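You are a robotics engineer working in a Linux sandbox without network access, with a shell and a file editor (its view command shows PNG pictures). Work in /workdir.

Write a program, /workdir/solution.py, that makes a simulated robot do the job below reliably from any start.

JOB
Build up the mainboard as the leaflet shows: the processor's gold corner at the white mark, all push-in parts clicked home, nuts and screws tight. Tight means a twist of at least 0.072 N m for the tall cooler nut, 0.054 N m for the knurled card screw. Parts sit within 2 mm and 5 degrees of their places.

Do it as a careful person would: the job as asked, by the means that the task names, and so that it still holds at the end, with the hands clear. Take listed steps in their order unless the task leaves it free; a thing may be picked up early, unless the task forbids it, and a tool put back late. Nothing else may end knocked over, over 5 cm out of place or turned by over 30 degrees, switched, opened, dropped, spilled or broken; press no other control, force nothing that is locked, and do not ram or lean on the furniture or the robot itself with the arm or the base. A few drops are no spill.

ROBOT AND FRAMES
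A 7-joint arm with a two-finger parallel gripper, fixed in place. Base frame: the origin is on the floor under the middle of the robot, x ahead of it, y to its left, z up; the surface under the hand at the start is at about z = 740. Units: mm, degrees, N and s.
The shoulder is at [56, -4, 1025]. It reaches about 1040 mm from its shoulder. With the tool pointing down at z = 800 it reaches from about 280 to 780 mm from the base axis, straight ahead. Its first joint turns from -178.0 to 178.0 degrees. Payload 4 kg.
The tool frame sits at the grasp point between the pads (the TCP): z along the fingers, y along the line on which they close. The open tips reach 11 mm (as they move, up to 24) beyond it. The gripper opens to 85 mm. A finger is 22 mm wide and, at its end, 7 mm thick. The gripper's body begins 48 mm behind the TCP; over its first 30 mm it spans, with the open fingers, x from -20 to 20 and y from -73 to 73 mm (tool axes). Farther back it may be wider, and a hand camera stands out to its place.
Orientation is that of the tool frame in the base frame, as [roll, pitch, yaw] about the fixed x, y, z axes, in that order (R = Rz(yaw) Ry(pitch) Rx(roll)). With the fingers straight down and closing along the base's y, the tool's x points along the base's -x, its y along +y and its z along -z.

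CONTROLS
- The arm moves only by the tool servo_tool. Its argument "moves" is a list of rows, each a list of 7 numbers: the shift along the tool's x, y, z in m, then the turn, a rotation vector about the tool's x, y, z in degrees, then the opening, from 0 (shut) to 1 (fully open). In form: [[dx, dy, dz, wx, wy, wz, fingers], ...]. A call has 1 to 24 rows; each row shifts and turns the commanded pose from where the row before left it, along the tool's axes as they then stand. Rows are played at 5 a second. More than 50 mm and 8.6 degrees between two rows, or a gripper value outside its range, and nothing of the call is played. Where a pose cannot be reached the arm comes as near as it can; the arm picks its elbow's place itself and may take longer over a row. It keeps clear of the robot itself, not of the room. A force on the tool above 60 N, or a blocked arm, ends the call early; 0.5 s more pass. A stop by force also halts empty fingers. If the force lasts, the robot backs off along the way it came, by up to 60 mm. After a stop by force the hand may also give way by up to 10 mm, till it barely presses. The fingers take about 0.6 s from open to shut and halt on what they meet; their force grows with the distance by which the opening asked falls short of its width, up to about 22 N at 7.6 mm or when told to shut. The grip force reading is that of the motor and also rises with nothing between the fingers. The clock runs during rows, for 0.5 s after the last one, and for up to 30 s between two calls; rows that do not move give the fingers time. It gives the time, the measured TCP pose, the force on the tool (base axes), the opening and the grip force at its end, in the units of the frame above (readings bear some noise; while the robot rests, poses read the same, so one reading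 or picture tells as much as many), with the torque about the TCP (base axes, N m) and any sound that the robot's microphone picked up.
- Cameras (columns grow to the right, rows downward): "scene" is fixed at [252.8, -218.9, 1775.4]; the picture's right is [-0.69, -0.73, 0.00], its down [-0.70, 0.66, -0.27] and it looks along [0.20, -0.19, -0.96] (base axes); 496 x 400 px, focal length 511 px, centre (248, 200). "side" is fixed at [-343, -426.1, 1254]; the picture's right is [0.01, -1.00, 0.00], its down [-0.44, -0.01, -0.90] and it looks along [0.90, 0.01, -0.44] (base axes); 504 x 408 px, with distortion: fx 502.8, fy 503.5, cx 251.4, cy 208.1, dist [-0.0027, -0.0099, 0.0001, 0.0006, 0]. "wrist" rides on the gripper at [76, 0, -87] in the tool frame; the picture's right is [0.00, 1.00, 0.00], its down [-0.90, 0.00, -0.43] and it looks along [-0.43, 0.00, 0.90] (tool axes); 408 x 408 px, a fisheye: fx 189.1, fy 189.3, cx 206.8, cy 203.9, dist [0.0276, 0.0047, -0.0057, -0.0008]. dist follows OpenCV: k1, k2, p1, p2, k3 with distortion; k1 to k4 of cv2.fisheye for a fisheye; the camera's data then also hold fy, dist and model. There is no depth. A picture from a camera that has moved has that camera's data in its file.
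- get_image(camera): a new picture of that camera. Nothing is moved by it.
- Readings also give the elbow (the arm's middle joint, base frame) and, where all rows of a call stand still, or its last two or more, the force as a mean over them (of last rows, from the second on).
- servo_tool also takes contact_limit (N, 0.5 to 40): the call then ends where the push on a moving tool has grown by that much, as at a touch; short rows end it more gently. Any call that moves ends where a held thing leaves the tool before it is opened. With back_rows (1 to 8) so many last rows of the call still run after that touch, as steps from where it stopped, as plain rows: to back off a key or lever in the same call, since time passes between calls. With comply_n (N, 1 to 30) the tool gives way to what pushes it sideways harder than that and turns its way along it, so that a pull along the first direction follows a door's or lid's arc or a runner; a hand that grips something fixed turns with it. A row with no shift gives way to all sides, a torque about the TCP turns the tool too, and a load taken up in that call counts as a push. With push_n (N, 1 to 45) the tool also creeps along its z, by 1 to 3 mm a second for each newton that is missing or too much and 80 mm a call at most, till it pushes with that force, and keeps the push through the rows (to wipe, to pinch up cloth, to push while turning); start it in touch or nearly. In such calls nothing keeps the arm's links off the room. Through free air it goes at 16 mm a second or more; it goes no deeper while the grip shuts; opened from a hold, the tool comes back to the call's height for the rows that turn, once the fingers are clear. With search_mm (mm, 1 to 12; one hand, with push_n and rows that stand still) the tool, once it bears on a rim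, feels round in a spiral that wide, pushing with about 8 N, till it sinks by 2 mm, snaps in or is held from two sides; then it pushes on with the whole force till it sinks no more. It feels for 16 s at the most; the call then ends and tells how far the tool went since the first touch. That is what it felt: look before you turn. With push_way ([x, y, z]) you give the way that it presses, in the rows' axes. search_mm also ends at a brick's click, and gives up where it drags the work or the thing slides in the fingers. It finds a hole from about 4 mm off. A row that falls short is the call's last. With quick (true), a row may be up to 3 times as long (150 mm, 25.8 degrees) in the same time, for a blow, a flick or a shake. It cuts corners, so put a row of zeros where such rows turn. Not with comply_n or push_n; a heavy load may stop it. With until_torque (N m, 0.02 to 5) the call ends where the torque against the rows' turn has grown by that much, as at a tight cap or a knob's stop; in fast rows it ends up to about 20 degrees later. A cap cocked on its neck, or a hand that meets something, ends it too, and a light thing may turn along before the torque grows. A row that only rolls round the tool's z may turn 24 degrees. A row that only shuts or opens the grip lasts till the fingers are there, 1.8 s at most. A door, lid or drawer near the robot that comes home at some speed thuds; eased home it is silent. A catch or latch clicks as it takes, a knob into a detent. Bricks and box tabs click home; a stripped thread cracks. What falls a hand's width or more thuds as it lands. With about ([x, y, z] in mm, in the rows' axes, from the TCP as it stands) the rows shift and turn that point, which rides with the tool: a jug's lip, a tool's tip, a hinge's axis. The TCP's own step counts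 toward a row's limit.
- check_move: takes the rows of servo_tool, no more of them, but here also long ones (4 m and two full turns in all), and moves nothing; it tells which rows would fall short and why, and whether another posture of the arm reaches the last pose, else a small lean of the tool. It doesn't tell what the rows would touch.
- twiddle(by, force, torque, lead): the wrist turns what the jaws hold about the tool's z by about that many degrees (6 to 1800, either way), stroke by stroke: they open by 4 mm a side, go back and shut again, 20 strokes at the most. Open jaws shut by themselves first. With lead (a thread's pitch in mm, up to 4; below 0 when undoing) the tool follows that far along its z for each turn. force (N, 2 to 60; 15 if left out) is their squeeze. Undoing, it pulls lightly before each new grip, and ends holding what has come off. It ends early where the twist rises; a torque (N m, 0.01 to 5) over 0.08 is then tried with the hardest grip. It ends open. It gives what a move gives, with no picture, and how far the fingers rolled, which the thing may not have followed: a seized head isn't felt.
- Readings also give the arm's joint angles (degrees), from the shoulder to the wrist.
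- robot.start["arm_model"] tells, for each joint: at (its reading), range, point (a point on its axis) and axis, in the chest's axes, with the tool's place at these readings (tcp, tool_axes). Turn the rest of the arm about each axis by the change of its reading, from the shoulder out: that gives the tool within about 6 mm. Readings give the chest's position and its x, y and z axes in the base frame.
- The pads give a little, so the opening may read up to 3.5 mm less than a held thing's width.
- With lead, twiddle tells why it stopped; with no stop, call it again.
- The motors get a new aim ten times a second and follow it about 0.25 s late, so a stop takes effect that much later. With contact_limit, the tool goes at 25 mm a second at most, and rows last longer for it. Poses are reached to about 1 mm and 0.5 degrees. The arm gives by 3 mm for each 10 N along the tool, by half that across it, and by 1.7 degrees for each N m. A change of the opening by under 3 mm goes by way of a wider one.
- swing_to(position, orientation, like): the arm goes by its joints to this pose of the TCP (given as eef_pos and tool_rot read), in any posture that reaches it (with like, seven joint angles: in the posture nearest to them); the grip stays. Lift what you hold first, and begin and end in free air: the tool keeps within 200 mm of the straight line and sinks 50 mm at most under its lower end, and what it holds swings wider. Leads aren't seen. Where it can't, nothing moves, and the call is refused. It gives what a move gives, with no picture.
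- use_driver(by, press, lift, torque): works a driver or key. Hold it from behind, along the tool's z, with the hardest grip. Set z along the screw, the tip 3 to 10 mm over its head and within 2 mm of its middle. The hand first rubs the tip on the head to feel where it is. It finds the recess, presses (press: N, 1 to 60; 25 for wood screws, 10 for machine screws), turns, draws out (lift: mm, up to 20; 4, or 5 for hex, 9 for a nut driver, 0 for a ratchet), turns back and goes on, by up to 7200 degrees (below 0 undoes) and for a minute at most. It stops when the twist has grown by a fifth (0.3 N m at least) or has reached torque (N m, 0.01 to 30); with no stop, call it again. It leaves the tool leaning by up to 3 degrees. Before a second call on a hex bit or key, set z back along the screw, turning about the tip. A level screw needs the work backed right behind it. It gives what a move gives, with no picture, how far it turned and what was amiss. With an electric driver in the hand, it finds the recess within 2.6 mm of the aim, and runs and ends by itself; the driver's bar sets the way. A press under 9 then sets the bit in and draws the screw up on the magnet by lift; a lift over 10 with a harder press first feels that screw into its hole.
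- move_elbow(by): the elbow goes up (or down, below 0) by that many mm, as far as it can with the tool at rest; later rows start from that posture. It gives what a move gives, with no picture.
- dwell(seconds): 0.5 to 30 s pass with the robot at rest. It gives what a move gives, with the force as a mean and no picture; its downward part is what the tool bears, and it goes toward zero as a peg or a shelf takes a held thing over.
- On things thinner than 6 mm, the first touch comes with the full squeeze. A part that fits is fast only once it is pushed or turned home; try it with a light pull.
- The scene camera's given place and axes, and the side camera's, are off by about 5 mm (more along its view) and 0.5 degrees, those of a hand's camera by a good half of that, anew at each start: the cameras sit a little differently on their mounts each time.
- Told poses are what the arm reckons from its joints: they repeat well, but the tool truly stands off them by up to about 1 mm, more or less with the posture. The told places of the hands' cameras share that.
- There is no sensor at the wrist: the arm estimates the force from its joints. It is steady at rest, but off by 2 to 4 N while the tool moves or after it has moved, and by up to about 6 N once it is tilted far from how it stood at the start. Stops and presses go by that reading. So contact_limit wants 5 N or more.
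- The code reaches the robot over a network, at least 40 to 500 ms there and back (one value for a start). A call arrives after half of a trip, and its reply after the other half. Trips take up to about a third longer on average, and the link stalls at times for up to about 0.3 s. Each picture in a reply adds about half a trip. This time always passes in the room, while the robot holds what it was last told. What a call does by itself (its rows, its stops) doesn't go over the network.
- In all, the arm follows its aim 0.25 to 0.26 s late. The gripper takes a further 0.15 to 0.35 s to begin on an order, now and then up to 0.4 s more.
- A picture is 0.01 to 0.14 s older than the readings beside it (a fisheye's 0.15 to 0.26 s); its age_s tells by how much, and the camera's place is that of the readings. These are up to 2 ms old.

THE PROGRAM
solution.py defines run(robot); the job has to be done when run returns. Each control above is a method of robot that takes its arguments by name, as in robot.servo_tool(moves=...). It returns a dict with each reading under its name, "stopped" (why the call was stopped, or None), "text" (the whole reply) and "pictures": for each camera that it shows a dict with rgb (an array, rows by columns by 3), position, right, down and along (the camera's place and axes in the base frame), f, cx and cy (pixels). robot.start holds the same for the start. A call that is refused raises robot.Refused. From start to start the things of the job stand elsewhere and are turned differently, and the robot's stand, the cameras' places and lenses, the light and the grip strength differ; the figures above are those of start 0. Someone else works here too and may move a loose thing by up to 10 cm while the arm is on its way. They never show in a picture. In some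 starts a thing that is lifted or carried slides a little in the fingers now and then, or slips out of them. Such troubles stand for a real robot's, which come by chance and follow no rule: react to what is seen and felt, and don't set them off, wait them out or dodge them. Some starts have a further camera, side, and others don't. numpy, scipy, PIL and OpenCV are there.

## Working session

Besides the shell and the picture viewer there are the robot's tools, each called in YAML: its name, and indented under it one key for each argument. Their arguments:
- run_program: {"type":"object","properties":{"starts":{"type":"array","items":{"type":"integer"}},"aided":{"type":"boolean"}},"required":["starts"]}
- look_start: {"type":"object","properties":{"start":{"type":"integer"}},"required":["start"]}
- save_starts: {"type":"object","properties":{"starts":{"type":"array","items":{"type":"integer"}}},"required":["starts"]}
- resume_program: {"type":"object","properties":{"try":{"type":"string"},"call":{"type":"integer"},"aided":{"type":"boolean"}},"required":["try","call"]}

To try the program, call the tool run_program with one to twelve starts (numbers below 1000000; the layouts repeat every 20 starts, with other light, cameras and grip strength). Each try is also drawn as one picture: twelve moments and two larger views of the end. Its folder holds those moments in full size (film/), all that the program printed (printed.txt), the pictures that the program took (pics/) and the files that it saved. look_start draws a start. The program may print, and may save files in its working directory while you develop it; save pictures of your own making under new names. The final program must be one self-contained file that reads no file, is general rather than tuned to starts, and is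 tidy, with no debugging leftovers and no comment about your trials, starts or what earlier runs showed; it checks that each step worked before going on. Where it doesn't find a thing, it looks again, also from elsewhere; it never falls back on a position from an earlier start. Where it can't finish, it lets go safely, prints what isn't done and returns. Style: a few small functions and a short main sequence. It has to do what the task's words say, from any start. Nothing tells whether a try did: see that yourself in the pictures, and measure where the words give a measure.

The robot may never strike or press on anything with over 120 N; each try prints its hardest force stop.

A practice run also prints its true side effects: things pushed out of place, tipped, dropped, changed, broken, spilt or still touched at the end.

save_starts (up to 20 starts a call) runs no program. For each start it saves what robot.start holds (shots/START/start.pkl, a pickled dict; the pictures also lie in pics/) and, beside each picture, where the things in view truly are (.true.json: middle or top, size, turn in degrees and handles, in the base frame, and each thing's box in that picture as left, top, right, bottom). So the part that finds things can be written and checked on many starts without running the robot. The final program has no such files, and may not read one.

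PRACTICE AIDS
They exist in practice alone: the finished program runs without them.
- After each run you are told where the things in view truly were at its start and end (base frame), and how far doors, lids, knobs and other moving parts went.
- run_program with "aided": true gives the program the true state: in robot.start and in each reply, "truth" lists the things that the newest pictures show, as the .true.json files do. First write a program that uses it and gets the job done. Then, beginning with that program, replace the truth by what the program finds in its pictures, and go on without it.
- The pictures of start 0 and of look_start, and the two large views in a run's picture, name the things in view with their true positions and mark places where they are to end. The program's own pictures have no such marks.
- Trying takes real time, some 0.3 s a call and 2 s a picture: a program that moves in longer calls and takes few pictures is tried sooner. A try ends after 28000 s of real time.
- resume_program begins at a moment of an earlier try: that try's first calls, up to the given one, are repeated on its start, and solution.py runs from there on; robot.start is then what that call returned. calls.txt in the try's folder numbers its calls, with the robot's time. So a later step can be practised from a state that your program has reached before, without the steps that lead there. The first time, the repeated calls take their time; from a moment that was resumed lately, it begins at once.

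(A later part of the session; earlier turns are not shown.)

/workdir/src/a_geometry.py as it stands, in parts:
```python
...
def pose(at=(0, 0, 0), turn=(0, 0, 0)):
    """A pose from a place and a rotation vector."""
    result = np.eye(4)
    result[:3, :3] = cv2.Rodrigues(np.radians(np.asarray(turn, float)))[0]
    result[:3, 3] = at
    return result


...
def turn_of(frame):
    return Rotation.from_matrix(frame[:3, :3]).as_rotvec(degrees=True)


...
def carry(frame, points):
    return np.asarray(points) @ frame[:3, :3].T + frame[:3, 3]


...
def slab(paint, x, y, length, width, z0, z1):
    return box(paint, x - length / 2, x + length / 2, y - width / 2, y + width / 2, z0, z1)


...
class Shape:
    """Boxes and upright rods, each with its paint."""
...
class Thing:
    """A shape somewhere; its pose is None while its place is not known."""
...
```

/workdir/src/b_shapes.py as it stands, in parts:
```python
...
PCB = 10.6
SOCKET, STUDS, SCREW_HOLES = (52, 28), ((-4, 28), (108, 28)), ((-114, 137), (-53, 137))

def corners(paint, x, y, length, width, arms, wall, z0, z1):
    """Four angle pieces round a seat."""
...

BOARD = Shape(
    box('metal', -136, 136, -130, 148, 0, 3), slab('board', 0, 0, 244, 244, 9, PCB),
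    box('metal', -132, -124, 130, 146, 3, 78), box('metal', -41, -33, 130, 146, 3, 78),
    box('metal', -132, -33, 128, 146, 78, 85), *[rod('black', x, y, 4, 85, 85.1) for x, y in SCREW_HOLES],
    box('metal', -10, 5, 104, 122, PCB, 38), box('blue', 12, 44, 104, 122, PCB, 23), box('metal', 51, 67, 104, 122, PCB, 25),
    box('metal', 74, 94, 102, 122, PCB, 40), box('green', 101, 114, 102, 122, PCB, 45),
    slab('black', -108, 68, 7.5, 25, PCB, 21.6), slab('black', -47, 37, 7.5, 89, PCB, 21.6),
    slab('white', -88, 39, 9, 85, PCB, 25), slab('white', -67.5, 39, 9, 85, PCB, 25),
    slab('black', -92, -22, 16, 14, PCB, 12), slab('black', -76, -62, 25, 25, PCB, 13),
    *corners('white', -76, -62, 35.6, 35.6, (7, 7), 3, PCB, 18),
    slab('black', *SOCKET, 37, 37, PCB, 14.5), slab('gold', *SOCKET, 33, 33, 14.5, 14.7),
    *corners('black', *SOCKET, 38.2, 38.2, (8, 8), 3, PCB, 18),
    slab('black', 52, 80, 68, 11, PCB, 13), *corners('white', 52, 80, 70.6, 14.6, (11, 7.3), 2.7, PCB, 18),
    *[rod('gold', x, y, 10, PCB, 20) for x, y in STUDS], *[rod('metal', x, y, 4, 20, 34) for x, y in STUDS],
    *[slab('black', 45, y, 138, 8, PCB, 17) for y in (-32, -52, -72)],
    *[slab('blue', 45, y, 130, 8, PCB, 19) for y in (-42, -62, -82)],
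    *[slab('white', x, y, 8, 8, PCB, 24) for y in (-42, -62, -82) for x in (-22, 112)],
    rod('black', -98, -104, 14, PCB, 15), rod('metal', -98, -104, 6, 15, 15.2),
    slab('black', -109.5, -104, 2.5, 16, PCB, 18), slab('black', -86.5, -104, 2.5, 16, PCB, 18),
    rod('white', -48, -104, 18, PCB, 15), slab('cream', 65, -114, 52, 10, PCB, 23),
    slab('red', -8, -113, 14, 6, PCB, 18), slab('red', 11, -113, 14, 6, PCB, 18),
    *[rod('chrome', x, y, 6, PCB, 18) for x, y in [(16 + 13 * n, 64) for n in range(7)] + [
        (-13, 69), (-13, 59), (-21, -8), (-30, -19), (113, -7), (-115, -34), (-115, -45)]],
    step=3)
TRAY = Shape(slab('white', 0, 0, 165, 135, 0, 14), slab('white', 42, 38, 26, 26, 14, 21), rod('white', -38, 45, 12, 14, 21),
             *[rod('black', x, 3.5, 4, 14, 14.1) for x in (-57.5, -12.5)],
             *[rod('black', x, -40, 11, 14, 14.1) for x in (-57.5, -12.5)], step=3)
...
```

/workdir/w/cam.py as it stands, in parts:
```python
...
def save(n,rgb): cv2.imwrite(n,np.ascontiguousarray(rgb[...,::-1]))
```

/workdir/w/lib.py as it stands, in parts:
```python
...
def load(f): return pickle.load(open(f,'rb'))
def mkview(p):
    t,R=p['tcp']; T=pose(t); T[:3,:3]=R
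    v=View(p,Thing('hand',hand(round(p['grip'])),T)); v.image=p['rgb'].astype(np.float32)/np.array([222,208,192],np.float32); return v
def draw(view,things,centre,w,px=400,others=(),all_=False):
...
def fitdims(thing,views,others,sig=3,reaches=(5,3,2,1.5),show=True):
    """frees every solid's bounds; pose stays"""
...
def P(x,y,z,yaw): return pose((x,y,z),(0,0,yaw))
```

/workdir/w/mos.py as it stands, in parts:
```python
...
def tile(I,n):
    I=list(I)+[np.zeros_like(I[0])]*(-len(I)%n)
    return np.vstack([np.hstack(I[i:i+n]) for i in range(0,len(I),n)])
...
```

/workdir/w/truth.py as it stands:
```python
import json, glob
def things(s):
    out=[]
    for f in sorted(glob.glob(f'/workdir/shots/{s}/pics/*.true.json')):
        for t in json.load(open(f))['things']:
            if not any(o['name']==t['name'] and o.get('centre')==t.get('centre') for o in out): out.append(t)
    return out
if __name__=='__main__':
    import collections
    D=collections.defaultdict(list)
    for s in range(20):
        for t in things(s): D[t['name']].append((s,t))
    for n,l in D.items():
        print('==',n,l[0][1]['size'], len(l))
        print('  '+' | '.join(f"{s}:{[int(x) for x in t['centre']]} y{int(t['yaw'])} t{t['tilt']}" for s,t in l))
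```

```bash
cd /workdir; cat w/cam.py w/mos.py w/ba.py; ls runs runs/006_start0 runs/004_start0 | head -60; ls w/*.png | head -50; cat solution.py; python3 -c "
import json;print(json.dumps(json.load(open('shots/1/pics/000_scene.true.json')))[:3000])"
```

```text
import numpy as np, cv2
def axes(p): return np.array([p['right'],p['down'],p['along']],float)
def project(p,X):
    c=(np.asarray(X,float)-np.asarray(p['position']))@axes(p).T
    fx=p['f']; fy=p.get('fy',fx); m=p.get('model')
    if m=='fisheye':
        r=np.hypot(c[...,0],c[...,1])+1e-9; t=np.arctan2(r,c[...,2]); k=p['dist']; t2=t*t
        d=t*(1+t2*(k[0]+t2*(k[1]+t2*(k[2]+t2*k[3]))))/r
        x,y=c[...,0]*d,c[...,1]*d
    else:
        x,y=c[...,0]/c[...,2],c[...,1]/c[...,2]
        if m=='radial':
            k=p['dist']; r2=x*x+y*y; g=1+r2*(k[0]+r2*(k[1]+r2*k[4]))
            x,y=x*g+2*k[2]*x*y+k[3]*(r2+2*x*x), y*g+k[2]*(r2+2*y*y)+2*k[3]*x*y
    return np.stack([fx*x+p['cx'],fy*y+p['cy']],-1)
def ray(p,uv):
    uv=np.asarray(uv,float); x=(uv[...,0]-p['cx'])/p['f']; y=(uv[...,1]-p['cy'])/p.get('fy',p['f'])
    if p.get('model')=='fisheye':
        k=p['dist']; d=np.hypot(x,y)+1e-12; t=d.copy()
        for _ in range(8):
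            t2=t*t; t=d/(1+t2*(k[0]+t2*(k[1]+t2*(k[2]+t2*k[3]))))
        c=np.stack([np.sin(t)*x/d,np.sin(t)*y/d,np.cos(t)],-1)
    else:
        c=np.stack([x,y,np.ones_like(x)],-1)
    v=c@axes(p); return v/np.linalg.norm(v,axis=-1,keepdims=True)
def onz(p,uv,z):
    v=ray(p,uv); o=np.asarray(p['position']); return o+v*((z-o[2])/v[...,2])[...,None]
def tri(obs):
    A=np.zeros((3,3)); b=np.zeros(3)
    for p,uv in obs:
        v=ray(p,uv); M=np.eye(3)-np.outer(v,v); A+=M; b+=M@np.asarray(p['position'])
    return np.linalg.solve(A,b)
def rect(p,o,ex,ey,w,h,s):
    u,v=np.meshgrid((np.arange(int(w*s))+.5)/s-w/2,h/2-(np.arange(int(h*s))+.5)/s)
    X=np.asarray(o)+u[...,None]*np.asarray(ex)+v[...,None]*np.asarray(ey)
    uv=project(p,X).astype(np.float32)
    return cv2.remap(p['rgb'],uv[...,0],uv[...,1],cv2.INTER_CUBIC)
def save(n,rgb): cv2.imwrite(n,np.ascontiguousarray(rgb[...,::-1]))
from cam import *
import pickle
def frame(o,yaw):
    a=np.radians(yaw); return np.array(o,float),np.array([np.cos(a),np.sin(a),0]),np.array([-np.sin(a),np.cos(a),0])
def view(p,o,ex,ey,w,h,s):
    u,v=np.meshgrid((np.arange(int(w*s))+.5)/s-w/2,h/2-(np.arange(int(h*s))+.5)/s)
    X=np.asarray(o)+u[...,None]*ex+v[...,None]*ey
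    uv=project(p,X).astype(np.float32)
    ok=(np.hypot(uv[...,0]-p['cx'],uv[...,1]-p['cy'])<200)&(uv[...,1]>2)&((uv[...,1]<232)|((abs(uv[...,0]-200)<60)&(uv[...,1]<310)))
    d=X-p['position']; n=np.cross(ex,ey); L=np.linalg.norm(d,axis=-1)
    return cv2.remap(p['rgb'],uv[...,0],uv[...,1],cv2.INTER_CUBIC).astype(np.float32),ok,abs(d@n)/L,L
def mosaic(S,o,ex,ey,w,h,s,pw=40):
    A=0;W=1e-30
    for p in S:
        im,ok,c,L=view(p,o,ex,ey,w,h,s); wt=ok*c**pw*(100/L)**6
        A=A+im*wt[...,None]; W=W+wt
    return (A/W[...,None]).clip(0,255).astype(np.uint8)
def grid(im,u0,v0,s,step=10,gain=1.0):
    im=(255*(im/255.)**(1/gain)).astype(np.uint8).copy(); H,W=im.shape[:2]; w,h=W/s,H/s
    for u in np.arange(np.ceil((u0-w/2)/step)*step,u0+w/2,step):
        x=int(round((u-u0+w/2)*s-.5)); cv2.line(im,(x,0),(x,6),(255,255,0)); cv2.putText(im,'%g'%u,(x-10,18),0,.36,(255,255,0))
        for v in np.arange(np.ceil((v0-h/2)/step)*step,v0+h/2,step):
            y=int(round((v0+h/2-v)*s-.5)); cv2.drawMarker(im,(x,y),(255,0,255),0,5)
    for v in np.arange(np.ceil((v0-h/2)/step)*step,v0+h/2,step):
        y=int(round((v0+h/2-v)*s-.5)); cv2.line(im,(0,y),(6,y),(255,255,0)); cv2.putText(im,'%g'%v,(8,y+4),0,.36,(255,255,0))
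    return im
def sweep(S,o,ex,ey,w,h,zs,s=2):
    n=np.cross(ex,ey); out=[]
    for z in zs:
        V=[view(p,o+n*z,ex,ey,w,h,s) for p in S]; V=[v[0].mean(-1) for v in V if v[1].all()]
        V=np.array([(v-cv2.GaussianBlur(v,(0,0),3*s)).ravel() for v in V]); V/=np.linalg.norm(V,axis=1,keepdims=True)
        out.append(((V@V.T).sum()-len(V))/(len(V)**2-len(V)))
    return np.array(out)
def zoom(p,X,w,px=400,up=(0,0,1)):
    d=np.asarray(X,float)-p['position']; d/=np.linalg.norm(d)
    up=np.array(up,float) if abs(d[2])<0.9 else -np.array(p['down'])
    ex=np.cross(d,up); ex/=np.linalg.norm(ex); ey=np.cross(ex,d)
    im=rect(p,X,ex,ey,w,w,(px+.01)/w)
    return (255*(im/255.)**(1/1.4)).astype(np.uint8)
def tile(I,n):
    I=list(I)+[np.zeros_like(I[0])]*(-len(I)%n)
    return np.vstack([np.hstack(I[i:i+n]) for i in range(0,len(I),n)])
def best(S,X,n=3):
    out=[]
    for i,p in enumerate(S):
        uv=project(p,X); d=np.asarray(X)-p['position']
        if np.hypot(uv[0]-p['cx'],uv[1]-p['cy'])<175 and (uv[1]<220 or abs(uv[0]-200)<45 and uv[1]<290): out.append((np.linalg.norm(d),i))
    return [i for _,i in sorted(out)[:n]]
from cam import *
import pickle,sys,time
from scipy.spatial.transform import Rotation as Rot
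from scipy.optimize import least_squares
from scipy.sparse import lil_matrix
def feats(p,z=748,s=2.2,w=300):
    o=np.array([*p['position'][:2],z])+np.array([*p['along'][:2],0])*0.5*(p['position'][2]-z)
    im=rect(p,o,[1,0,0],[0,1,0],w,w,s)
    g=cv2.cvtColor(im,cv2.COLOR_RGB2GRAY)
    k,d=cv2.SIFT_create(1500,contrastThreshold=0.02).detectAndCompute(g,None)
    xy=np.array([q.pt for q in k]); X=np.c_[o[0]+(xy[:,0]+.25)/s-w/2,o[1]+w/2-(xy[:,1]+.25)/s,np.full(len(k),z)]
    uv=project(p,X); ok=(uv[:,1]<235)&(np.hypot(uv[:,0]-p['cx'],uv[:,1]-p['cy'])<190)
    return X[ok],uv[ok],d[ok]
def adjust(p,h,dv=np.zeros(6)):
    t,R=p['tcp']; q=dict(p)
    Q=Rot.from_rotvec(np.radians(R@h[3:]+dv[3:])).as_matrix()
    q['position']=np.asarray(p['position'])+R@h[:3]+dv[:3]
    A=axes(p)@Q.T; q['right'],q['down'],q['along']=A
    return q
def solve(S,free=True):
    F=[feats(p) for p in S]; M=[]
    for i in range(len(S)):
        for j in range(i):
            if np.linalg.norm(S[i]['position'][:2]-S[j]['position'][:2])>260 or np.linalg.norm(S[i]['position']-S[j]['position'])<10 or min(len(F[i][0]),len(F[j][0]))<3: continue
            m=cv2.BFMatcher().knnMatch(F[i][2],F[j][2],k=2)
            m=np.array([(a.queryIdx,a.trainIdx) for a,b in m if a.distance<0.7*b.distance],int).reshape(-1,2)
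            m=m[np.linalg.norm(F[i][0][m[:,0]]-F[j][0][m[:,1]],axis=1)<14]
            if len(m)>=8: m=m[np.random.permutation(len(m))[:60]]; M.append((i,j,ray(S[i],F[i][1][m[:,0]]),ray(S[j],F[j][1][m[:,1]])))
    print('pairs',len(M),sum(len(m[2]) for m in M))
    def cams(x):
        out=[]
        for i,p in enumerate(S):
            t,R=p['tcp']; dv=x[6+6*i:12+6*i] if len(x)>6 else np.zeros(6)
            out.append((p['position']+R@x[:3]+dv[:3],Rot.from_rotvec(np.radians(R@x[3:6]+dv[3:])).as_matrix()))
        return out
    def res(x):
        C=cams(x); r=[]
        for i,j,a,b in M:
            a=a@C[i][1].T; b=b@C[j][1].T; t=C[j][0]-C[i][0]
            r.append(189*(np.cross(a,b)@t)/np.sqrt((np.cross(a,t)**2).sum(1)+(np.cross(b,t)**2).sum(1)))
        if len(x)>6: r.append((x[6:].reshape(-1,6)/[.4,.4,.4,.05,.05,.05]).ravel()*0.3)
        r.append(x[:6]/[3,3,3,.3,.3,.3]*.3)
        return np.concatenate(r)
    r=least_squares(res,np.zeros(6),loss='soft_l1',f_scale=0.3); print('hand-eye',r.x.round(3),np.median(abs(r.fun)))
    x=np.r_[r.x,np.zeros(6*len(S))]
    if free:
        J=lil_matrix((len(res(x)),len(x))); k=0; J[:,:6]=1
        for i,j,a,b in M: J[k:k+len(a),6+6*i:12+6*i]=1; J[k:k+len(a),6+6*j:12+6*j]=1; k+=len(a)
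        for i in range(6*len(S)): J[k+i,6+i]=1
        r=least_squares(res,x,jac_sparsity=J,loss='soft_l1',f_scale=0.3,x_scale=np.tile([1,1,1,.2,.2,.2],len(S)+1),max_nfev=40); x=r.x
        print('free',x[:6].round(3),np.median(abs(r.fun)),x[6:].reshape(-1,6).std(0).round(3))
    return [adjust(p,x[:6],x[6+6*i:12+6*i]) for i,p in enumerate(S)]
if __name__=='__main__':
    S=pickle.load(open(sys.argv[1]+'/shots.pkl','rb'))
    t,R=S[0]['tcp'];print(R.T@(S[0]['position']-t),axes(S[0])@R)
    pickle.dump(solve(S),open(sys.argv[1]+'/cal.pkl','wb'))
runs:
002_start1
003_start0
004_start0
005_start0
006_start0
007_start0

runs/004_start0:
calls.txt
film
film.png
pics
printed.txt
shots.pkl
solution.py

runs/006_start0:
cal.pkl
calls.txt
film
film.png
pics
printed.txt
shots.pkl
solution.py
w/leaf0.png
w/leaf1.png
w/leaf2.png
w/sheet_scene_0.png
w/sheet_scene_12.png
w/sheet_scene_18.png
w/sheet_scene_6.png
w/sheet_side_0.png
w/sheet_side_12.png
w/sheet_side_18.png
w/sheet_side_6.png
w/sheet_wrist_0.png
w/sheet_wrist_12.png
w/sheet_wrist_18.png
w/sheet_wrist_6.png
w/t.png
w/t2.png
import numpy as np, pickle, time
from scipy.spatial.transform import Rotation as Rot
def pose(r): return np.array(r['eef_pos'],float), Rot.from_euler('xyz',r['tool_rot'],degrees=True).as_matrix()
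def down(yaw):
    c,s=np.cos(np.radians(yaw)),np.sin(np.radians(yaw))
    return np.array([[-c,-s,0],[-s,c,0],[0,0,-1.]])
def rows(p0,R0,p1,R1,g,step=45,turn=8):
    w=Rot.from_matrix(R0.T@R1).as_rotvec(degrees=True)
    n=max(1,int(np.ceil(max(np.linalg.norm(p1-p0)/step,np.linalg.norm(w)/turn))))
    out=[];R=R0
    for i in range(n):
        out.append([*(R.T@(p1-p0)/n/1000),*(w/n),g]); R=R@Rot.from_rotvec(w/n,degrees=True).as_matrix()
    return [[float(v) for v in r] for r in out]
CAM=np.array([76,0,-87.])
def run(robot):
    st={'r':robot.start}; st['p'],st['R']=pose(robot.start); shots=[]; other=[]
    def go(p,R,g=1):
        p=np.array(p,float)
        rs=rows(st['p'],st['R'],p,R,g)
        for i in range(0,len(rs),24):
            st['r']=robot.servo_tool(moves=rs[i:i+24])
        st['p'],st['R']=p,R
        st['r']=robot.dwell(seconds=0.5)
        if st['r']['stopped'] or np.linalg.norm(pose(st['r'])[0]-p)>4: print('STOP',len(shots),p,st['r']['text']); st['p'],st['R']=pose(st['r'])
    def snap(tag,cam='wrist',L=shots):
        r=robot.get_image(camera=cam); L.append(dict(r['pictures'][cam],tag=tag,tcp=pose(st['r']),grip=st['r']['grip_width'],q=st['r']['joint angles'])); return r
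    def tilt(yaw,t): return down(yaw)@Rot.from_euler('y',t,degrees=True).as_matrix()
    def look(tag,c,yaw,back,z,t=0):
        R=tilt(yaw,t); x=down(yaw)[:,0]
        cam=np.array([c[0],c[1],z])+x*back
        p=cam-R@CAM
        go(p,R); snap(tag)
    go([400,-350,1000],down(45))
    a=np.radians(-135); ex=np.array([np.cos(a),np.sin(a),0]); n=np.array([-np.sin(a),np.cos(a),0])
    c=np.array([463,-393,0.])
    B=lambda u,v:c+ex*u+n*v
    go([560,-300,940],down(135))
    for u,v in [(-210,110),(-210,40),(-200,-10),(-140,60),(-75,135),(-75,70)]:
        look('stand',B(u,v),135,0,955)
    go([560,-300,940],down(45))
    for v in [110,30,-20]:
        look('stand',B(-205,v),45,90,950,-15)
    go([560,-300,940],down(225))
    for v in [-20,30,100]:
        look('stand',B(-205,v),225,60,950,-15)
    go([560,-300,940],down(135))
    go([500,-250,940],down(20))
    look('gfx',[708,-334],5,150,900,-30)
    look('gfx',[690,-370],5,150,920,-30)
    go([500,-350,940],down(5))
    look('frame',B(-75,135),5,130,915,-30)
    look('io',B(50,110),5,110,890,-25)
    look('slots',B(-70,40),5,70,890,-15)
    go([450,-450,900],down(5))
    look('rack',[390,-655],-15,150,870,-30)
    look('rack',[350,-690],-15,130,870,-30)
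    go([250,-450,900],down(0))
    look('tray',[250,-550],0,170,850,-35)
    look('tray',[210,-470],0,150,850,-35)
    go([250,-450,900],down(135))
    for g in [1,.75,.5,.25,.1,0]:
        go([225,-490,800],down(135),g); go([225,-490,800],down(135),g); snap('grip')
    go([450,-400,1000],down(135))
    o=np.array([804,-423,741.]); a=np.radians(-134.5); ex=np.array([np.cos(a),np.sin(a),0]); n=np.array([-np.sin(a),np.cos(a),0])
    lean=np.radians(28.4); ey=n*np.sin(lean)+np.array([0,0,np.cos(lean)]); ez=np.cross(ex,ey)
    th=np.radians(-12); z=-ez*np.cos(th)-ey*np.sin(th); x=ey*np.cos(th)-ez*np.sin(th); R=np.array([x,np.cross(z,x),z]).T
    cam=o+ex*55+ey*220+ez*135;go(cam-R@CAM,R)
    for s,u in [(140,55),(140,160),(115,260),(115,365)]:
        cam=o+ex*u+ey*s+ez*130
        go(cam-R@CAM,R); snap('leaf',L=other)
    go([450,-400,1000],down(135))
    go([200,-420,1050],down(45))
    for yaw,g in [(0,1),(0,.5),(0,0),(90,0)]:
        go([-20,-426,1000],down(yaw),g);go([-20,-426,1000],down(yaw),g); snap('body','side',other)
    pickle.dump(shots,open('shots.pkl','wb'));pickle.dump(other,open('other.pkl','wb'))
{"time_s": 0.0, "things": [{"name": "processor", "centre": [105.0, -635.0, 763.0], "size": [38.0, 38.0, 5.0], "yaw": -130.0, "tilt": 0, "foot_top_z": [761.0, 766.0], "box": [246, 338, 276, 364]}, {"name": "processor heat sink", "centre": [373.0, -192.0, 757.0], "size": [132.0, 55.0, 34.0], "yaw": 28.0, "tilt": 0, "foot_top_z": [740.0, 774.0], "box": [146, 162, 178, 200]}, {"name": "coin cell", "centre": [162.0, -578.0, 763.0], "size": [20.0, 20.0, 3.0], "yaw": -130.0, "tilt": 0, "foot_top_z": [761.0, 764.0], "box": [245, 305, 257, 316]}, {"name": "beeper", "centre": [259.0, -530.0, 748.0], "size": [12.0, 12.0, 15.0], "yaw": -51.0, "tilt": 71, "foot_top_z": [739.0, 757.0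], "box": [254, 265, 262, 275]}, {"name": "tall cooler nut", "centre": [117.0, -409.0, 759.0], "size": [16.0, 16.0, 38.0], "yaw": -126.0, "tilt": 0, "foot_top_z": [740.0, 778.0], "box": [151, 275, 161, 295]}, {"name": "tall cooler nut", "centre": [58.0, -452.0, 759.0], "size": [16.0, 16.0, 38.0], "yaw": -106.0, "tilt": 0, "foot_top_z": [740.0, 778.0], "box": [146, 308, 157, 329]}, {"name": "small cooler fan", "centre": [587.0, -184.0, 747.0], "size": [50.0, 50.0, 15.0], "yaw": -135.0, "tilt": 0, "foot_top_z": [740.0, 755.0], "box": [205, 131, 224, 147]}, {"name": "square chipset heat sink", "centre": [730.0, -325.0, 748.0], "size": [35.0, 35.0, 17.0], "yaw": -175.0, "tilt": 0, "foot_top_z": [740.0, 757.0], "box": [281, 124, 299, 138]}, {"name": "long regulator heat sink", "centre": [485.0, -107.0, 751.0], "size": [70.0, 14.0, 22.0], "yaw": 56.0, "tilt": 0, "foot_top_z": [740.0, 762.0], "box": [160, 136, 174, 158]}, {"name": "long memory card", "centre": [208.0, -691.0, 763.0], "size": [133.0, 4.0, 30.0], "yaw": -138.0, "tilt": 0, "foot_top_z": [748.0, 778.0], "box": [313, 286, 336, 361]}, {"name": "long memory card", "centre": [230.0, -715.0, 763.0], "size": [133.0, 4.0, 30.0], "yaw": -138.0, "tilt": 0, "foot_top_z": [748.0, 778.0], "box": [331, 284, 356, 358]}, {"name": "long memory card", "centre": [251.0, -739.0, 763.0], "size": [133.0, 4.0, 30.0], "yaw": -138.0, "tilt": 0, "foot_top_z": [748.0, 778.0], "box": [349, 282, 377, 356]}, {"name": "graphics card", "centre": [491.0, -342.0, 758.0], "size": [18.0, 167.0, 74.0], "yaw": -153.0, "tilt": 92, "foot_top_z": [746.0, 769.0], "box": [207, 163, 283, 186]}, {"name": "knurled card screw", "centre": [196.0, -499.0, 751.0], "size": [13.0, 13.0, 22.0], "yaw": 49.0, "tilt": 180, "foot_top_z": [740.0, 762.0], "box": [221, 278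, 229, 289]}, {"name": "network card", "centre": [585.0, -247.0, 761.0], "size": [18.0, 107.0, 74.0], "yaw": 56.0, "tilt": 89, "foot_top_z": [746.0, 775.0], "box": [221, 132, 249, 156]}, {"name": "knurled card screw", "centre": [114.0, -570.0, 757.0], "size": [13.0, 13.0, 22.0], "yaw": -130.0, "tilt": 0, "foot_top_z": [746.0, 768.0], "box": [226, 323, 234, 334]}]}
```

View /workdir/start0/pics/000_scene.png

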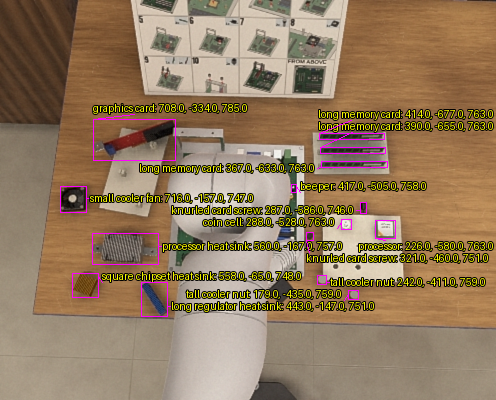

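View /workdir/w/sheet_wrist_0.png

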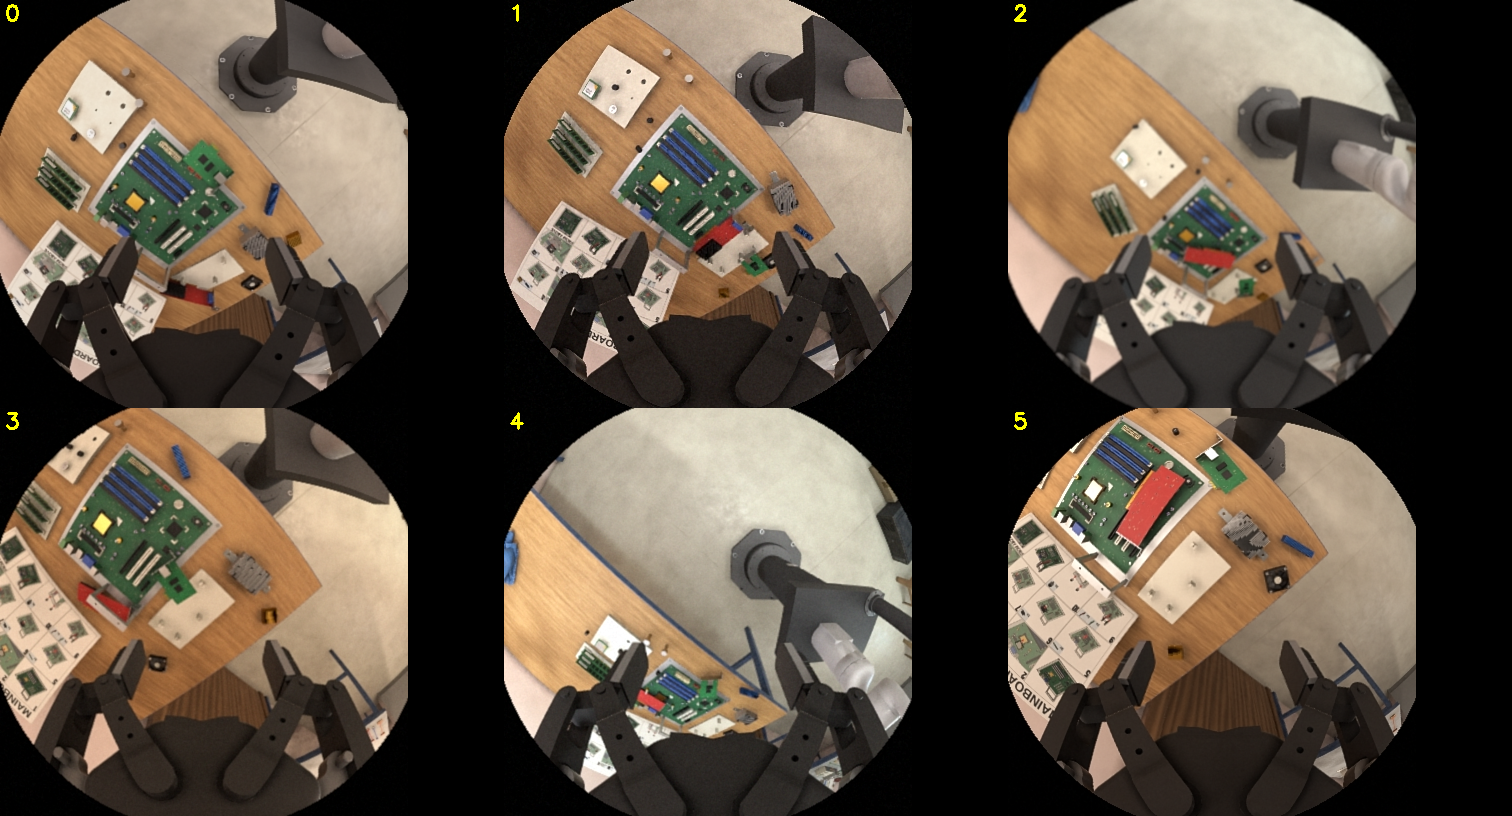

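```bash
cd /workdir; python3 w/truth.py | sed 's/, /,/g' | awk '/==/{p=($0 ~ /card \[18|screw|beeper/)} p'
```

```text
== beeper [12.0,12.0,15.0] 20
  0:[417,-505,758] y-15 t0 | 1:[259,-530,748] y-51 t71 | 2:[-3,-557,760] y-74 t0 | 3:[100,-757,747] y-114 t0 | 4:[52,-726,747] y52 t0 | 5:[241,-240,747] y-81 t0 | 6:[481,-446,758] y-69 t0 | 7:[170,-470,747] y-138 t0 | 8:[-15,-598,747] y-17 t0 | 9:[320,-358,758] y57 t0 | 10:[444,-322,758] y122 t0 | 11:[61,-366,747] y-145 t0 | 12:[267,-547,747] y66 t0 | 13:[299,-251,747] y-151 t0 | 14:[313,-553,758] y-57 t0 | 15:[260,-812,747] y-23 t0 | 16:[44,-677,747] y-41 t0 | 17:[85,-537,747] y-28 t0 | 18:[322,-578,750] y45 t0 | 19:[256,-231,747] y110 t0
== graphics card [18.0,167.0,74.0] 20
  0:[708,-334,785] y-22 t0 | 1:[491,-342,758] y-153 t92 | 2:[370,-392,770] y48 t91 | 3:[454,-507,751] y-40 t80 | 4:[303,-568,761] y-135 t92 | 5:[403,-290,767] y142 t90 | 6:[403,-461,771] y129 t52 | 7:[538,-374,763] y53 t58 | 8:[553,-287,761] y130 t78 | 9:[577,-378,747] y67 t90 | 10:[560,-314,770] y152 t52 | 11:[666,-316,753] y137 t93 | 12:[346,-456,778] y120 t39 | 13:[402,-253,763] y75 t90 | 14:[546,-295,760] y-64 t64 | 15:[345,-340,753] y169 t90 | 16:[413,-462,766] y-67 t86 | 17:[419,-500,776] y83 t92 | 18:[553,-138,756] y157 t90 | 19:[725,-334,747] y41 t90
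== knurled card screw [13.0,13.0,22.0] 40
  0:[321,-460,751] y-151 t0 | 0:[287,-586,746] y45 t90 | 1:[196,-499,751] y49 t180 | 1:[114,-570,757] y-130 t0 | 2:[245,-506,754] y-115 t0 | 2:[115,-409,751] y-78 t0 | 3:[98,-535,757] y-133 t0 | 3:[68,-568,757] y-133 t0 | 4:[180,-506,754] y125 t0 | 4:[101,-611,757] y-135 t0 | 5:[170,-407,751] y102 t0 | 5:[89,-393,751] y23 t0 | 6:[286,-472,754] y82 t0 | 6:[303,-555,751] y41 t0 | 7:[264,-494,751] y-171 t0 | 7:[247,-605,757] y100 t4 | 8:[226,-532,751] y-177 t0 | 8:[134,-552,757] y-135 t0 | 9:[77,-542,757] y-130 t0 | 9:[48,-577,757] y-130 t0 | 10:[218,-444,757] y-5 t5 | 10:[158,-487,757] y-134 t0 | 11:[258,-494,751] y-71 t0 | 11:[134,-481,757] y-135 t0 | 12:[157,-477,751] y-180 t0 | 12:[114,-582,757] y-138 t0 | 13:[259,-436,757] y-143 t0 | 13:[223,-463,757] y-143 t0 | 14:[239,-538,751] y-49 t0 | 14:[108,-579,757] y-138 t0 | 15:[223,-611,746] y-51 t90 | 15:[92,-628,757] y-138 t0 | 16:[241,-542,751] y132 t0 | 16:[129,-578,757] y-138 t0 | 17:[283,-353,751] y-39 t0 | 17:[206,-556,757] y-133 t0 | 18:[175,-436,754] y-113 t0 | 18:[99,-516,757] y-135 t0 | 19:[259,-319,751] y90 t0 | 19:[200,-467,757] y-140 t0
== network card [18.0,107.0,74.0] 20
  0:[373,-281,761] y-68 t86 | 1:[585,-247,761] y56 t89 | 2:[550,-250,756] y-55 t89 | 3:[399,-339,758] y-147 t90 | 4:[232,-350,760] y-54 t98 | 5:[320,-158,750] y-52 t91 | 6:[566,-356,758] y-135 t89 | 7:[704,-241,749] y-139 t90 | 8:[356,-338,765] y135 t89 | 9:[427,-419,756] y39 t94 | 10:[329,-127,749] y-158 t90 | 11:[344,-195,752] y110 t89 | 12:[637,-320,754] y-137 t83 | 13:[504,-301,770] y-36 t89 | 14:[345,-455,776] y39 t85 | 15:[547,-541,775] y-166 t15 | 16:[459,-296,756] y-155 t65 | 17:[654,-217,753] y-119 t90 | 18:[539,-377,755] y66 t83 | 19:[467,-368,787] y167 t2
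```

```bash
cd /workdir/w; cat > m1.py <<'E'
from lib import *
V=[mkview(p) for p in load('../runs/006_start0/cal.pkl')]; G=[mkview(p) for p in load('../runs/007_start0/cal.pkl')]
b=Thing('board',BOARD,P(463,-393,740,-135))
print(fit(b,V[:28],[],(5,5,.01,.001,.001,2)),b.pose[:3,3],turn_of(b.pose))
b2=Thing('board',BOARD,b.pose.copy()); print(fit(b2,G[2:6]+G[14:17],[],(5,5,.01,.001,.001,2)),b2.pose[:3,3],turn_of(b2.pose))
f=fitdims(b,V[:28],[])
save('t2.png',tile([draw(G[14],[f],carry(b.pose,(-80,130,50)),150,500),draw(G[15],[f],carry(b.pose,(50,90,15)),150,500),draw(G[16],[f],carry(b.pose,(-70,30,15)),150,500),draw(V[19],[f],carry(b.pose,(52,28,15)),150,500),draw(V[23],[f],carry(b.pose,(0,-62,15)),150,500),draw(V[27],[f],carry(b.pose,(-70,-80,15)),120,500)],3))
E
python3 - <<'E'
import re
p='/workdir/src/b_shapes.py'; s=open(p).read()
a=s.index('BOARD = Shape('); b=s.index('TRAY = Shape')
s=s[:a]+'''BOARD = Shape(
    box('metal', -137, 137, -134, 149, 0, 3), slab('board', 0, 0, 244, 244, 9, PCB),
    box('metal', -133, -126, 131, 145, 3, 77), box('metal', -41, -34, 131, 145, 3, 77),
    box('metal', -133, -34, 129.5, 147, 77, 83.5), *[rod('black', x, y, 4, 83.5, 83.6) for x, y in SCREW_HOLES],
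    box('metal', -5.5, 8, 104, 123.5, PCB, 37), box('blue', 14.5, 44, 104, 123.5, PCB, 22.5),
    box('metal', 51, 65, 104, 123.5, PCB, 24.5), box('metal', 70.5, 92.5, 104, 123.5, PCB, 38.5),
    box('green', 100, 114, 104, 123.5, PCB, 44),
    slab('black', -108.6, 67.5, 7.5, 26, PCB, 21.6), slab('black', -47.8, 37.5, 7.5, 90, PCB, 21.6),
    slab('white', -88.4, 37.4, 8.5, 85, PCB, 21.6), slab('white', -68.1, 37.4, 8.5, 85, PCB, 21.6),
    slab('black', -92, -21, 16, 14, PCB, 12), slab('black', -76, -62, 26.5, 26.5, PCB, 12.6),
    *corners('white', -76, -62, 35.6, 35.6, (7, 7), 2.6, PCB, 17),
    slab('black', *SOCKET, 38, 38, PCB, 15), slab('gold', *SOCKET, 32.5, 32.5, 15, 15.2),
    *corners('black', *SOCKET, 38.2, 38.2, (8, 8), 3, PCB, 18),
    slab('black', 52, 80, 68, 12, PCB, 12.6), *corners('white', 52, 80, 70.6, 14.6, (11, 7.3), 2.6, PCB, 16),
    *[rod('gold', x, y, 9.4, PCB, 22) for x, y in STUDS], *[rod('metal', x, y, 4, 22, 34) for x, y in STUDS],
    *[slab('black', 45, y, 140, 7.4, PCB, 17) for y in (-32, -52, -72)],
    *[slab('blue', 45, y, 128, 7.4, PCB, 18.5) for y in (-42, -62, -82)],
    *[slab('white', x, y, 6, 7.4, PCB, 25) for y in (-42, -62, -82) for x in (-22, 112)],
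    rod('black', -98, -104, 15, PCB, 15), rod('metal', -98, -104, 6, 15, 15.2),
    slab('black', -109.5, -104, 2.5, 16, PCB, 18), slab('black', -86.5, -104, 2.5, 16, PCB, 18),
    rod('white', -48, -104, 17.7, PCB, 17.5), slab('cream', 66, -111, 52, 9, PCB, 25),
    slab('red', -8, -112, 14, 5, PCB, 18), slab('red', 12, -112, 14, 5, PCB, 18),
    *[rod('chrome', x, y, 6, PCB, 17.7) for x, y in [(16 + 13 * n, 64) for n in range(7)] + [
        (-14, 70), (-14, 58), (-20, -8), (-30, -20), (112, -6), (-114, -34), (-114, -46)]],
    step=3)
'''+s[b:]
s=s.replace("((-114, 137), (-53, 137))","((-115.5, 138), (-54.7, 138))")
open(p,'w').write(s)
E
python3 m1.py
```

```text
0.4063711303559212 [ 462.89 -392.86  739.96] [  -0.     -0.   -135.06]
0.3986510121924084 [ 463.07 -392.54  739.99] [   0.   -0. -135.]
board q 0.52
  0 metal  -137.3 137.3 | -133.6 149.2 | 0.0? 2.8  c [0.  7.8] [274.6 282.7]
  1 board  -121.8 121.8 | -121.8 121.8 | 9.4? 10.2  c [ 0. -0.] [243.7 243.6]
  2 metal  -134.0 -127.3 | 131.0 145.2? | 3.0? 77.0?  c [-130.7  138.1] [ 6.8 14.2]
  3 metal  -40.8 -34.3 | 131.0 144.9 | 3.0? 78.0?  c [-37.6 137.9] [ 6.5 13.9]
  4 metal  -133.7 -34.5 | 128.8 146.5 | 77.0 84.8  c [-84.1 137.7] [99.2 17.7]
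  5 black rod -117.5? -113.5? | 136.0? 140.0? | 83.5? 83.6?  c [-115.5  138. ] [4. 4.]
  6 black rod -56.7? -52.7? | 136.0? 140.0? | 83.5? 83.6?  c [-54.7 138. ] [4. 4.]
  7 metal  -5.6 7.8 | 103.9 123.4 | 10.5? 37.9  c [  1.1 113.7] [13.4 19.5]
  8 blue  14.2 43.9 | 104.1 123.7 | 10.9? 23.0  c [ 29.1 113.9] [29.7 19.6]
  9 metal  50.8 65.0 | 104.1 123.4 | 10.8? 25.1?  c [ 57.9 113.7] [14.2 19.2]
  10 metal  70.3 92.7 | 104.0 123.5 | 11.6? 39.1?  c [ 81.5 113.7] [22.4 19.5]
  11 green  92.9 111.4 | 104.2 123.2 | 10.3? 44.2?  c [102.1 113.7] [18.4 19. ]
  12 black  -112.0 -105.3 | 54.4 80.6 | 10.5 21.5  c [-108.7   67.5] [ 6.8 26.2]
  13 black  -50.7 -45.2 | -7.8 82.9 | 10.6? 21.1  c [-47.9  37.5] [ 5.4 90.7]
  14 white  -92.9 -84.2 | -5.3 79.9 | 21.3 21.3  c [-88.5  37.3] [ 8.8 85.3]
  15 white  -72.6 -63.9 | -5.3 80.0 | 21.3 21.3  c [-68.3  37.4] [ 8.7 85.2]
  16 black  -100.3 -83.8 | -28.2 -13.8 | 10.7 11.1  c [-92. -21.] [16.6 14.4]
  17 black  -89.3 -62.7 | -75.4 -48.9 | 10.7 11.3  c [-76.  -62.2] [26.5 26.5]
  18 white  -96.4 -93.2 | -82.6 -72.9 | 15.7? 16.3  c [-94.8 -77.7] [3.2 9.7]
  19 white  -91.4? -86.9 | -82.4 -79.4? | 10.6? 16.9?  c [-89.1 -80.9] [4.4 3. ]
  20 white  -96.5 -93.2 | -51.2 -41.8 | 15.7 16.1  c [-94.9 -46.5] [3.3 9.4]
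  21 white  -92.2? -87.0 | -44.3 -41.8 | 13.8? 15.8?  c [-89.6 -43. ] [5.2 2.6]
  22 white  -58.2 -55.5 | -82.5 -73.2 | 14.7? 16.2?  c [-56.8 -77.8] [2.7 9.3]
  23 white  -65.1 -57.9? | -82.7 -79.5 | 15.9? 16.4?  c [-61.5 -81.1] [7.1 3.2]
  24 white  -57.8 -55.6 | -51.1 -41.7 | 11.9? 16.3?  c [-56.7 -46.4] [2.3 9.3]
  25 white  -65.2 -59.6? | -44.1 -41.8 | 10.6? 16.3?  c [-62.4 -43. ] [5.6 2.4]
  26 black  33.2 71.0 | 9.1 46.8 | 11.6 11.7  c [52.1 28. ] [37.9 37.8]
  27 gold  35.8 68.2 | 11.7 44.2 | 16.3 16.5  c [52.  27.9] [32.5 32.5]
  28 black  30.0 33.1 | 5.8 16.8 | 10.4? 19.4?  c [31.5 11.3] [ 3.1 11. ]
  29 black  32.9? 40.9 | 6.1 8.6? | 10.6? 16.6?  c [36.9  7.3] [8.  2.5]
  30 black  29.8 35.7 | 39.0 49.6 | 10.6? 16.2?  c [32.7 44.3] [ 5.9 10.6]
  31 black  32.9? 41.4 | 49.4 49.6 | 10.6? 15.8?  c [37.1 49.5] [8.5 0.2]
  32 black  73.9 73.9 | 5.6 17.2 | 10.6? 17.1  c [73.9 11.4] [ 0.  11.6]
  33 black  63.0 73.2 | 5.8 8.7? | 10.6? 15.9?  c [68.1  7.2] [10.2  2.8]
  34 black  71.3? 74.3 | 39.0 50.0 | 10.3? 17.2?  c [72.8 44.5] [ 3. 11.]
  35 black  63.0 71.1? | 47.3? 49.9 | 10.2? 15.3?  c [67.  48.6] [8.1 2.7]
  36 black  18.0? 89.3? | 73.8 86.1 | 10.8 11.3  c [53.7 79.9] [71.3 12.4]
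  37 white  14.2 16.7 | 70.1 79.3? | 14.0? 16.0?  c [15.5 74.7] [2.5 9.2]
  38 white  17.2? 28.3 | 69.9 72.5 | 15.8? 15.8  c [22.8 71.2] [11.1  2.6]
  39 white  14.3 16.6 | 80.0? 89.6 | 14.1? 16.4?  c [15.4 84.8] [2.3 9.6]
  40 white  16.3? 28.0 | 87.1 89.7 | 12.5? 16.4?  c [22.1 88.4] [11.7  2.6]
  41 white  87.0 90.0 | 70.2 80.0? | 15.4? 16.1?  c [88.5 75.1] [3.  9.8]
  42 white  75.8 87.3? | 70.0 72.5 | 16.0? 16.0  c [81.6 71.3] [11.5  2.5]
  43 white  87.0 90.0 | 80.0? 89.8 | 15.2? 16.0?  c [88.5 84.9] [2.9 9.8]
  44 white  76.1 86.3? | 87.0 89.8 | 12.7? 16.1?  c [81.2 88.4] [10.2  2.7]
  45 gold rod -8.7 0.7 | 23.2 32.6 | 10.8? 22.7?  c [-4.  27.9] [9.4 9.4]
  46 gold rod 103.4 112.7 | 23.2 32.5 | 10.8? 22.9?  c [108.1  27.9] [9.3 9.3]
  47 metal rod -5.9 -2.1 | 25.9 29.7 | 23.6? 35.4?  c [-4.  27.8] [3.8 3.8]
  48 metal rod 106.0 110.0 | 25.8 29.8 | 23.9? 33.1?  c [108.   27.8] [4. 4.]
  49 black  -25.0 115.0 | -35.8 -28.2 | 11.1 16.9  c [ 45. -32.] [140.1   7.6]
  50 black  -25.3 115.4? | -55.8 -48.3 | 11.8? 16.9?  c [ 45.1 -52. ] [140.7   7.5]
  51 black  -25.8 115.1 | -75.7 -66.2 | 13.3? 17.2  c [ 44.6 -70.9] [141.    9.5]
  52 blue  -19.7? 110.1? | -48.7 -35.7 | 11.1? 17.2  c [ 45.2 -42.2] [129.7  12.9]
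  53 blue  -19.2 111.6? | -66.2 -55.7 | 10.3? 17.2  c [ 46.2 -60.9] [130.7  10.5]
  54 blue  -19.5? 108.6? | -86.0 -78.1 | 10.6? 18.0  c [ 44.6 -82. ] [128.1   7.9]
  55 white  -24.8 -19.1 | -45.9 -38.4 | 10.6? 24.9  c [-21.9 -42.1] [5.8 7.5]
  56 white  108.8 115.0 | -45.9 -38.3 | 10.7? 24.9  c [111.9 -42.1] [6.1 7.6]
  57 white  -24.8 -19.1 | -65.9 -58.6 | 10.9? 24.9  c [-21.9 -62.3] [5.7 7.3]
  58 white  108.8 115.0 | -65.8 -58.6 | 10.3? 25.0  c [111.9 -62.2] [6.1 7.2]
  59 white  -24.7 -19.0 | -85.8 -78.5 | 10.7? 25.1  c [-21.8 -82.2] [5.7 7.3]
  60 white  108.8 115.0 | -85.7 -79.4 | 10.7? 25.0  c [111.9 -82.5] [6.2 6.3]
  61 black rod -106.6 -89.3 | -113.2 -95.9 | 11.5? 11.6  c [ -98.  -104.5] [17.3 17.3]
  62 metal rod -101.0 -94.9 | -107.1 -101.0 | 14.5 14.7  c [ -97.9 -104.1] [6.1 6.1]
  63 black  -109.5 -105.6 | -112.0 -95.2 | 11.7? 14.9?  c [-107.6 -103.6] [ 3.9 16.7]
  64 black  -90.0 -87.7 | -112.0 -95.3 | 10.6? 15.0?  c [ -88.9 -103.7] [ 2.3 16.6]
  65 white rod -56.5 -39.2 | -112.7 -95.4 | 11.4? 17.4?  c [ -47.9 -104. ] [17.3 17.3]
  66 cream  39.8 92.1 | -114.7 -106.1 | 10.7 23.4  c [  66.  -110.4] [52.3  8.6]
  67 red  -14.9 -1.2 | -113.9? -109.2 | 10.6? 17.2?  c [  -8.1 -111.5] [13.7  4.7]
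  68 red  5.1 18.9 | -113.9? -109.3 | 10.7? 17.2?  c [  12.  -111.6] [13.9  4.6]
  69 chrome rod 12.9 19.0 | 60.8 66.9 | 11.1? 18.0?  c [16.  63.9] [6.1 6.1]
  70 chrome rod 26.1 32.0 | 60.9 66.8 | 10.7? 18.3?  c [29.  63.9] [6. 6.]
  71 chrome rod 39.0 45.0 | 60.9 66.9 | 11.0? 18.4?  c [42.  63.9] [6. 6.]
  72 chrome rod 52.1 58.0 | 61.0 66.9 | 10.7? 18.3?  c [55. 64.] [5.9 5.9]
  73 chrome rod 65.0 71.1 | 61.0 67.0 | 10.9? 18.2?  c [68. 64.] [6.1 6.1]
  74 chrome rod 78.1 84.0 | 61.0 66.9 | 10.6? 18.2?  c [81.  63.9] [6. 6.]
  75 chrome rod 91.1 97.1 | 60.9 66.9 | 10.5? 18.2?  c [94.1 63.9] [6. 6.]
  76 chrome rod -16.9 -10.9 | 66.9 72.8 | 10.9? 18.2?  c [-13.9  69.8] [5.9 5.9]
  77 chrome rod -17.0 -10.9 | 54.8 60.9 | 11.0? 18.1?  c [-14.   57.8] [6.2 6.2]
  78 chrome rod -23.0 -17.0 | -11.2 -5.2 | 10.9? 18.2?  c [-20.   -8.2] [6. 6.]
  79 chrome rod -33.0 -27.0 | -23.1 -17.1 | 11.1? 18.4?  c [-30.  -20.1] [6.1 6.1]
  80 chrome rod 108.9 115.1 | -9.1 -2.9 | 11.3? 18.0?  c [112.  -6.] [6.2 6.2]
  81 chrome rod -117.2 -111.0 | -37.2 -31.0 | 11.0? 17.6?  c [-114.1  -34.1] [6.2 6.2]
  82 chrome rod -117.1 -111.1 | -49.2 -43.2 | 11.0? 17.8?  c [-114.1  -46.2] [6. 6.]
```

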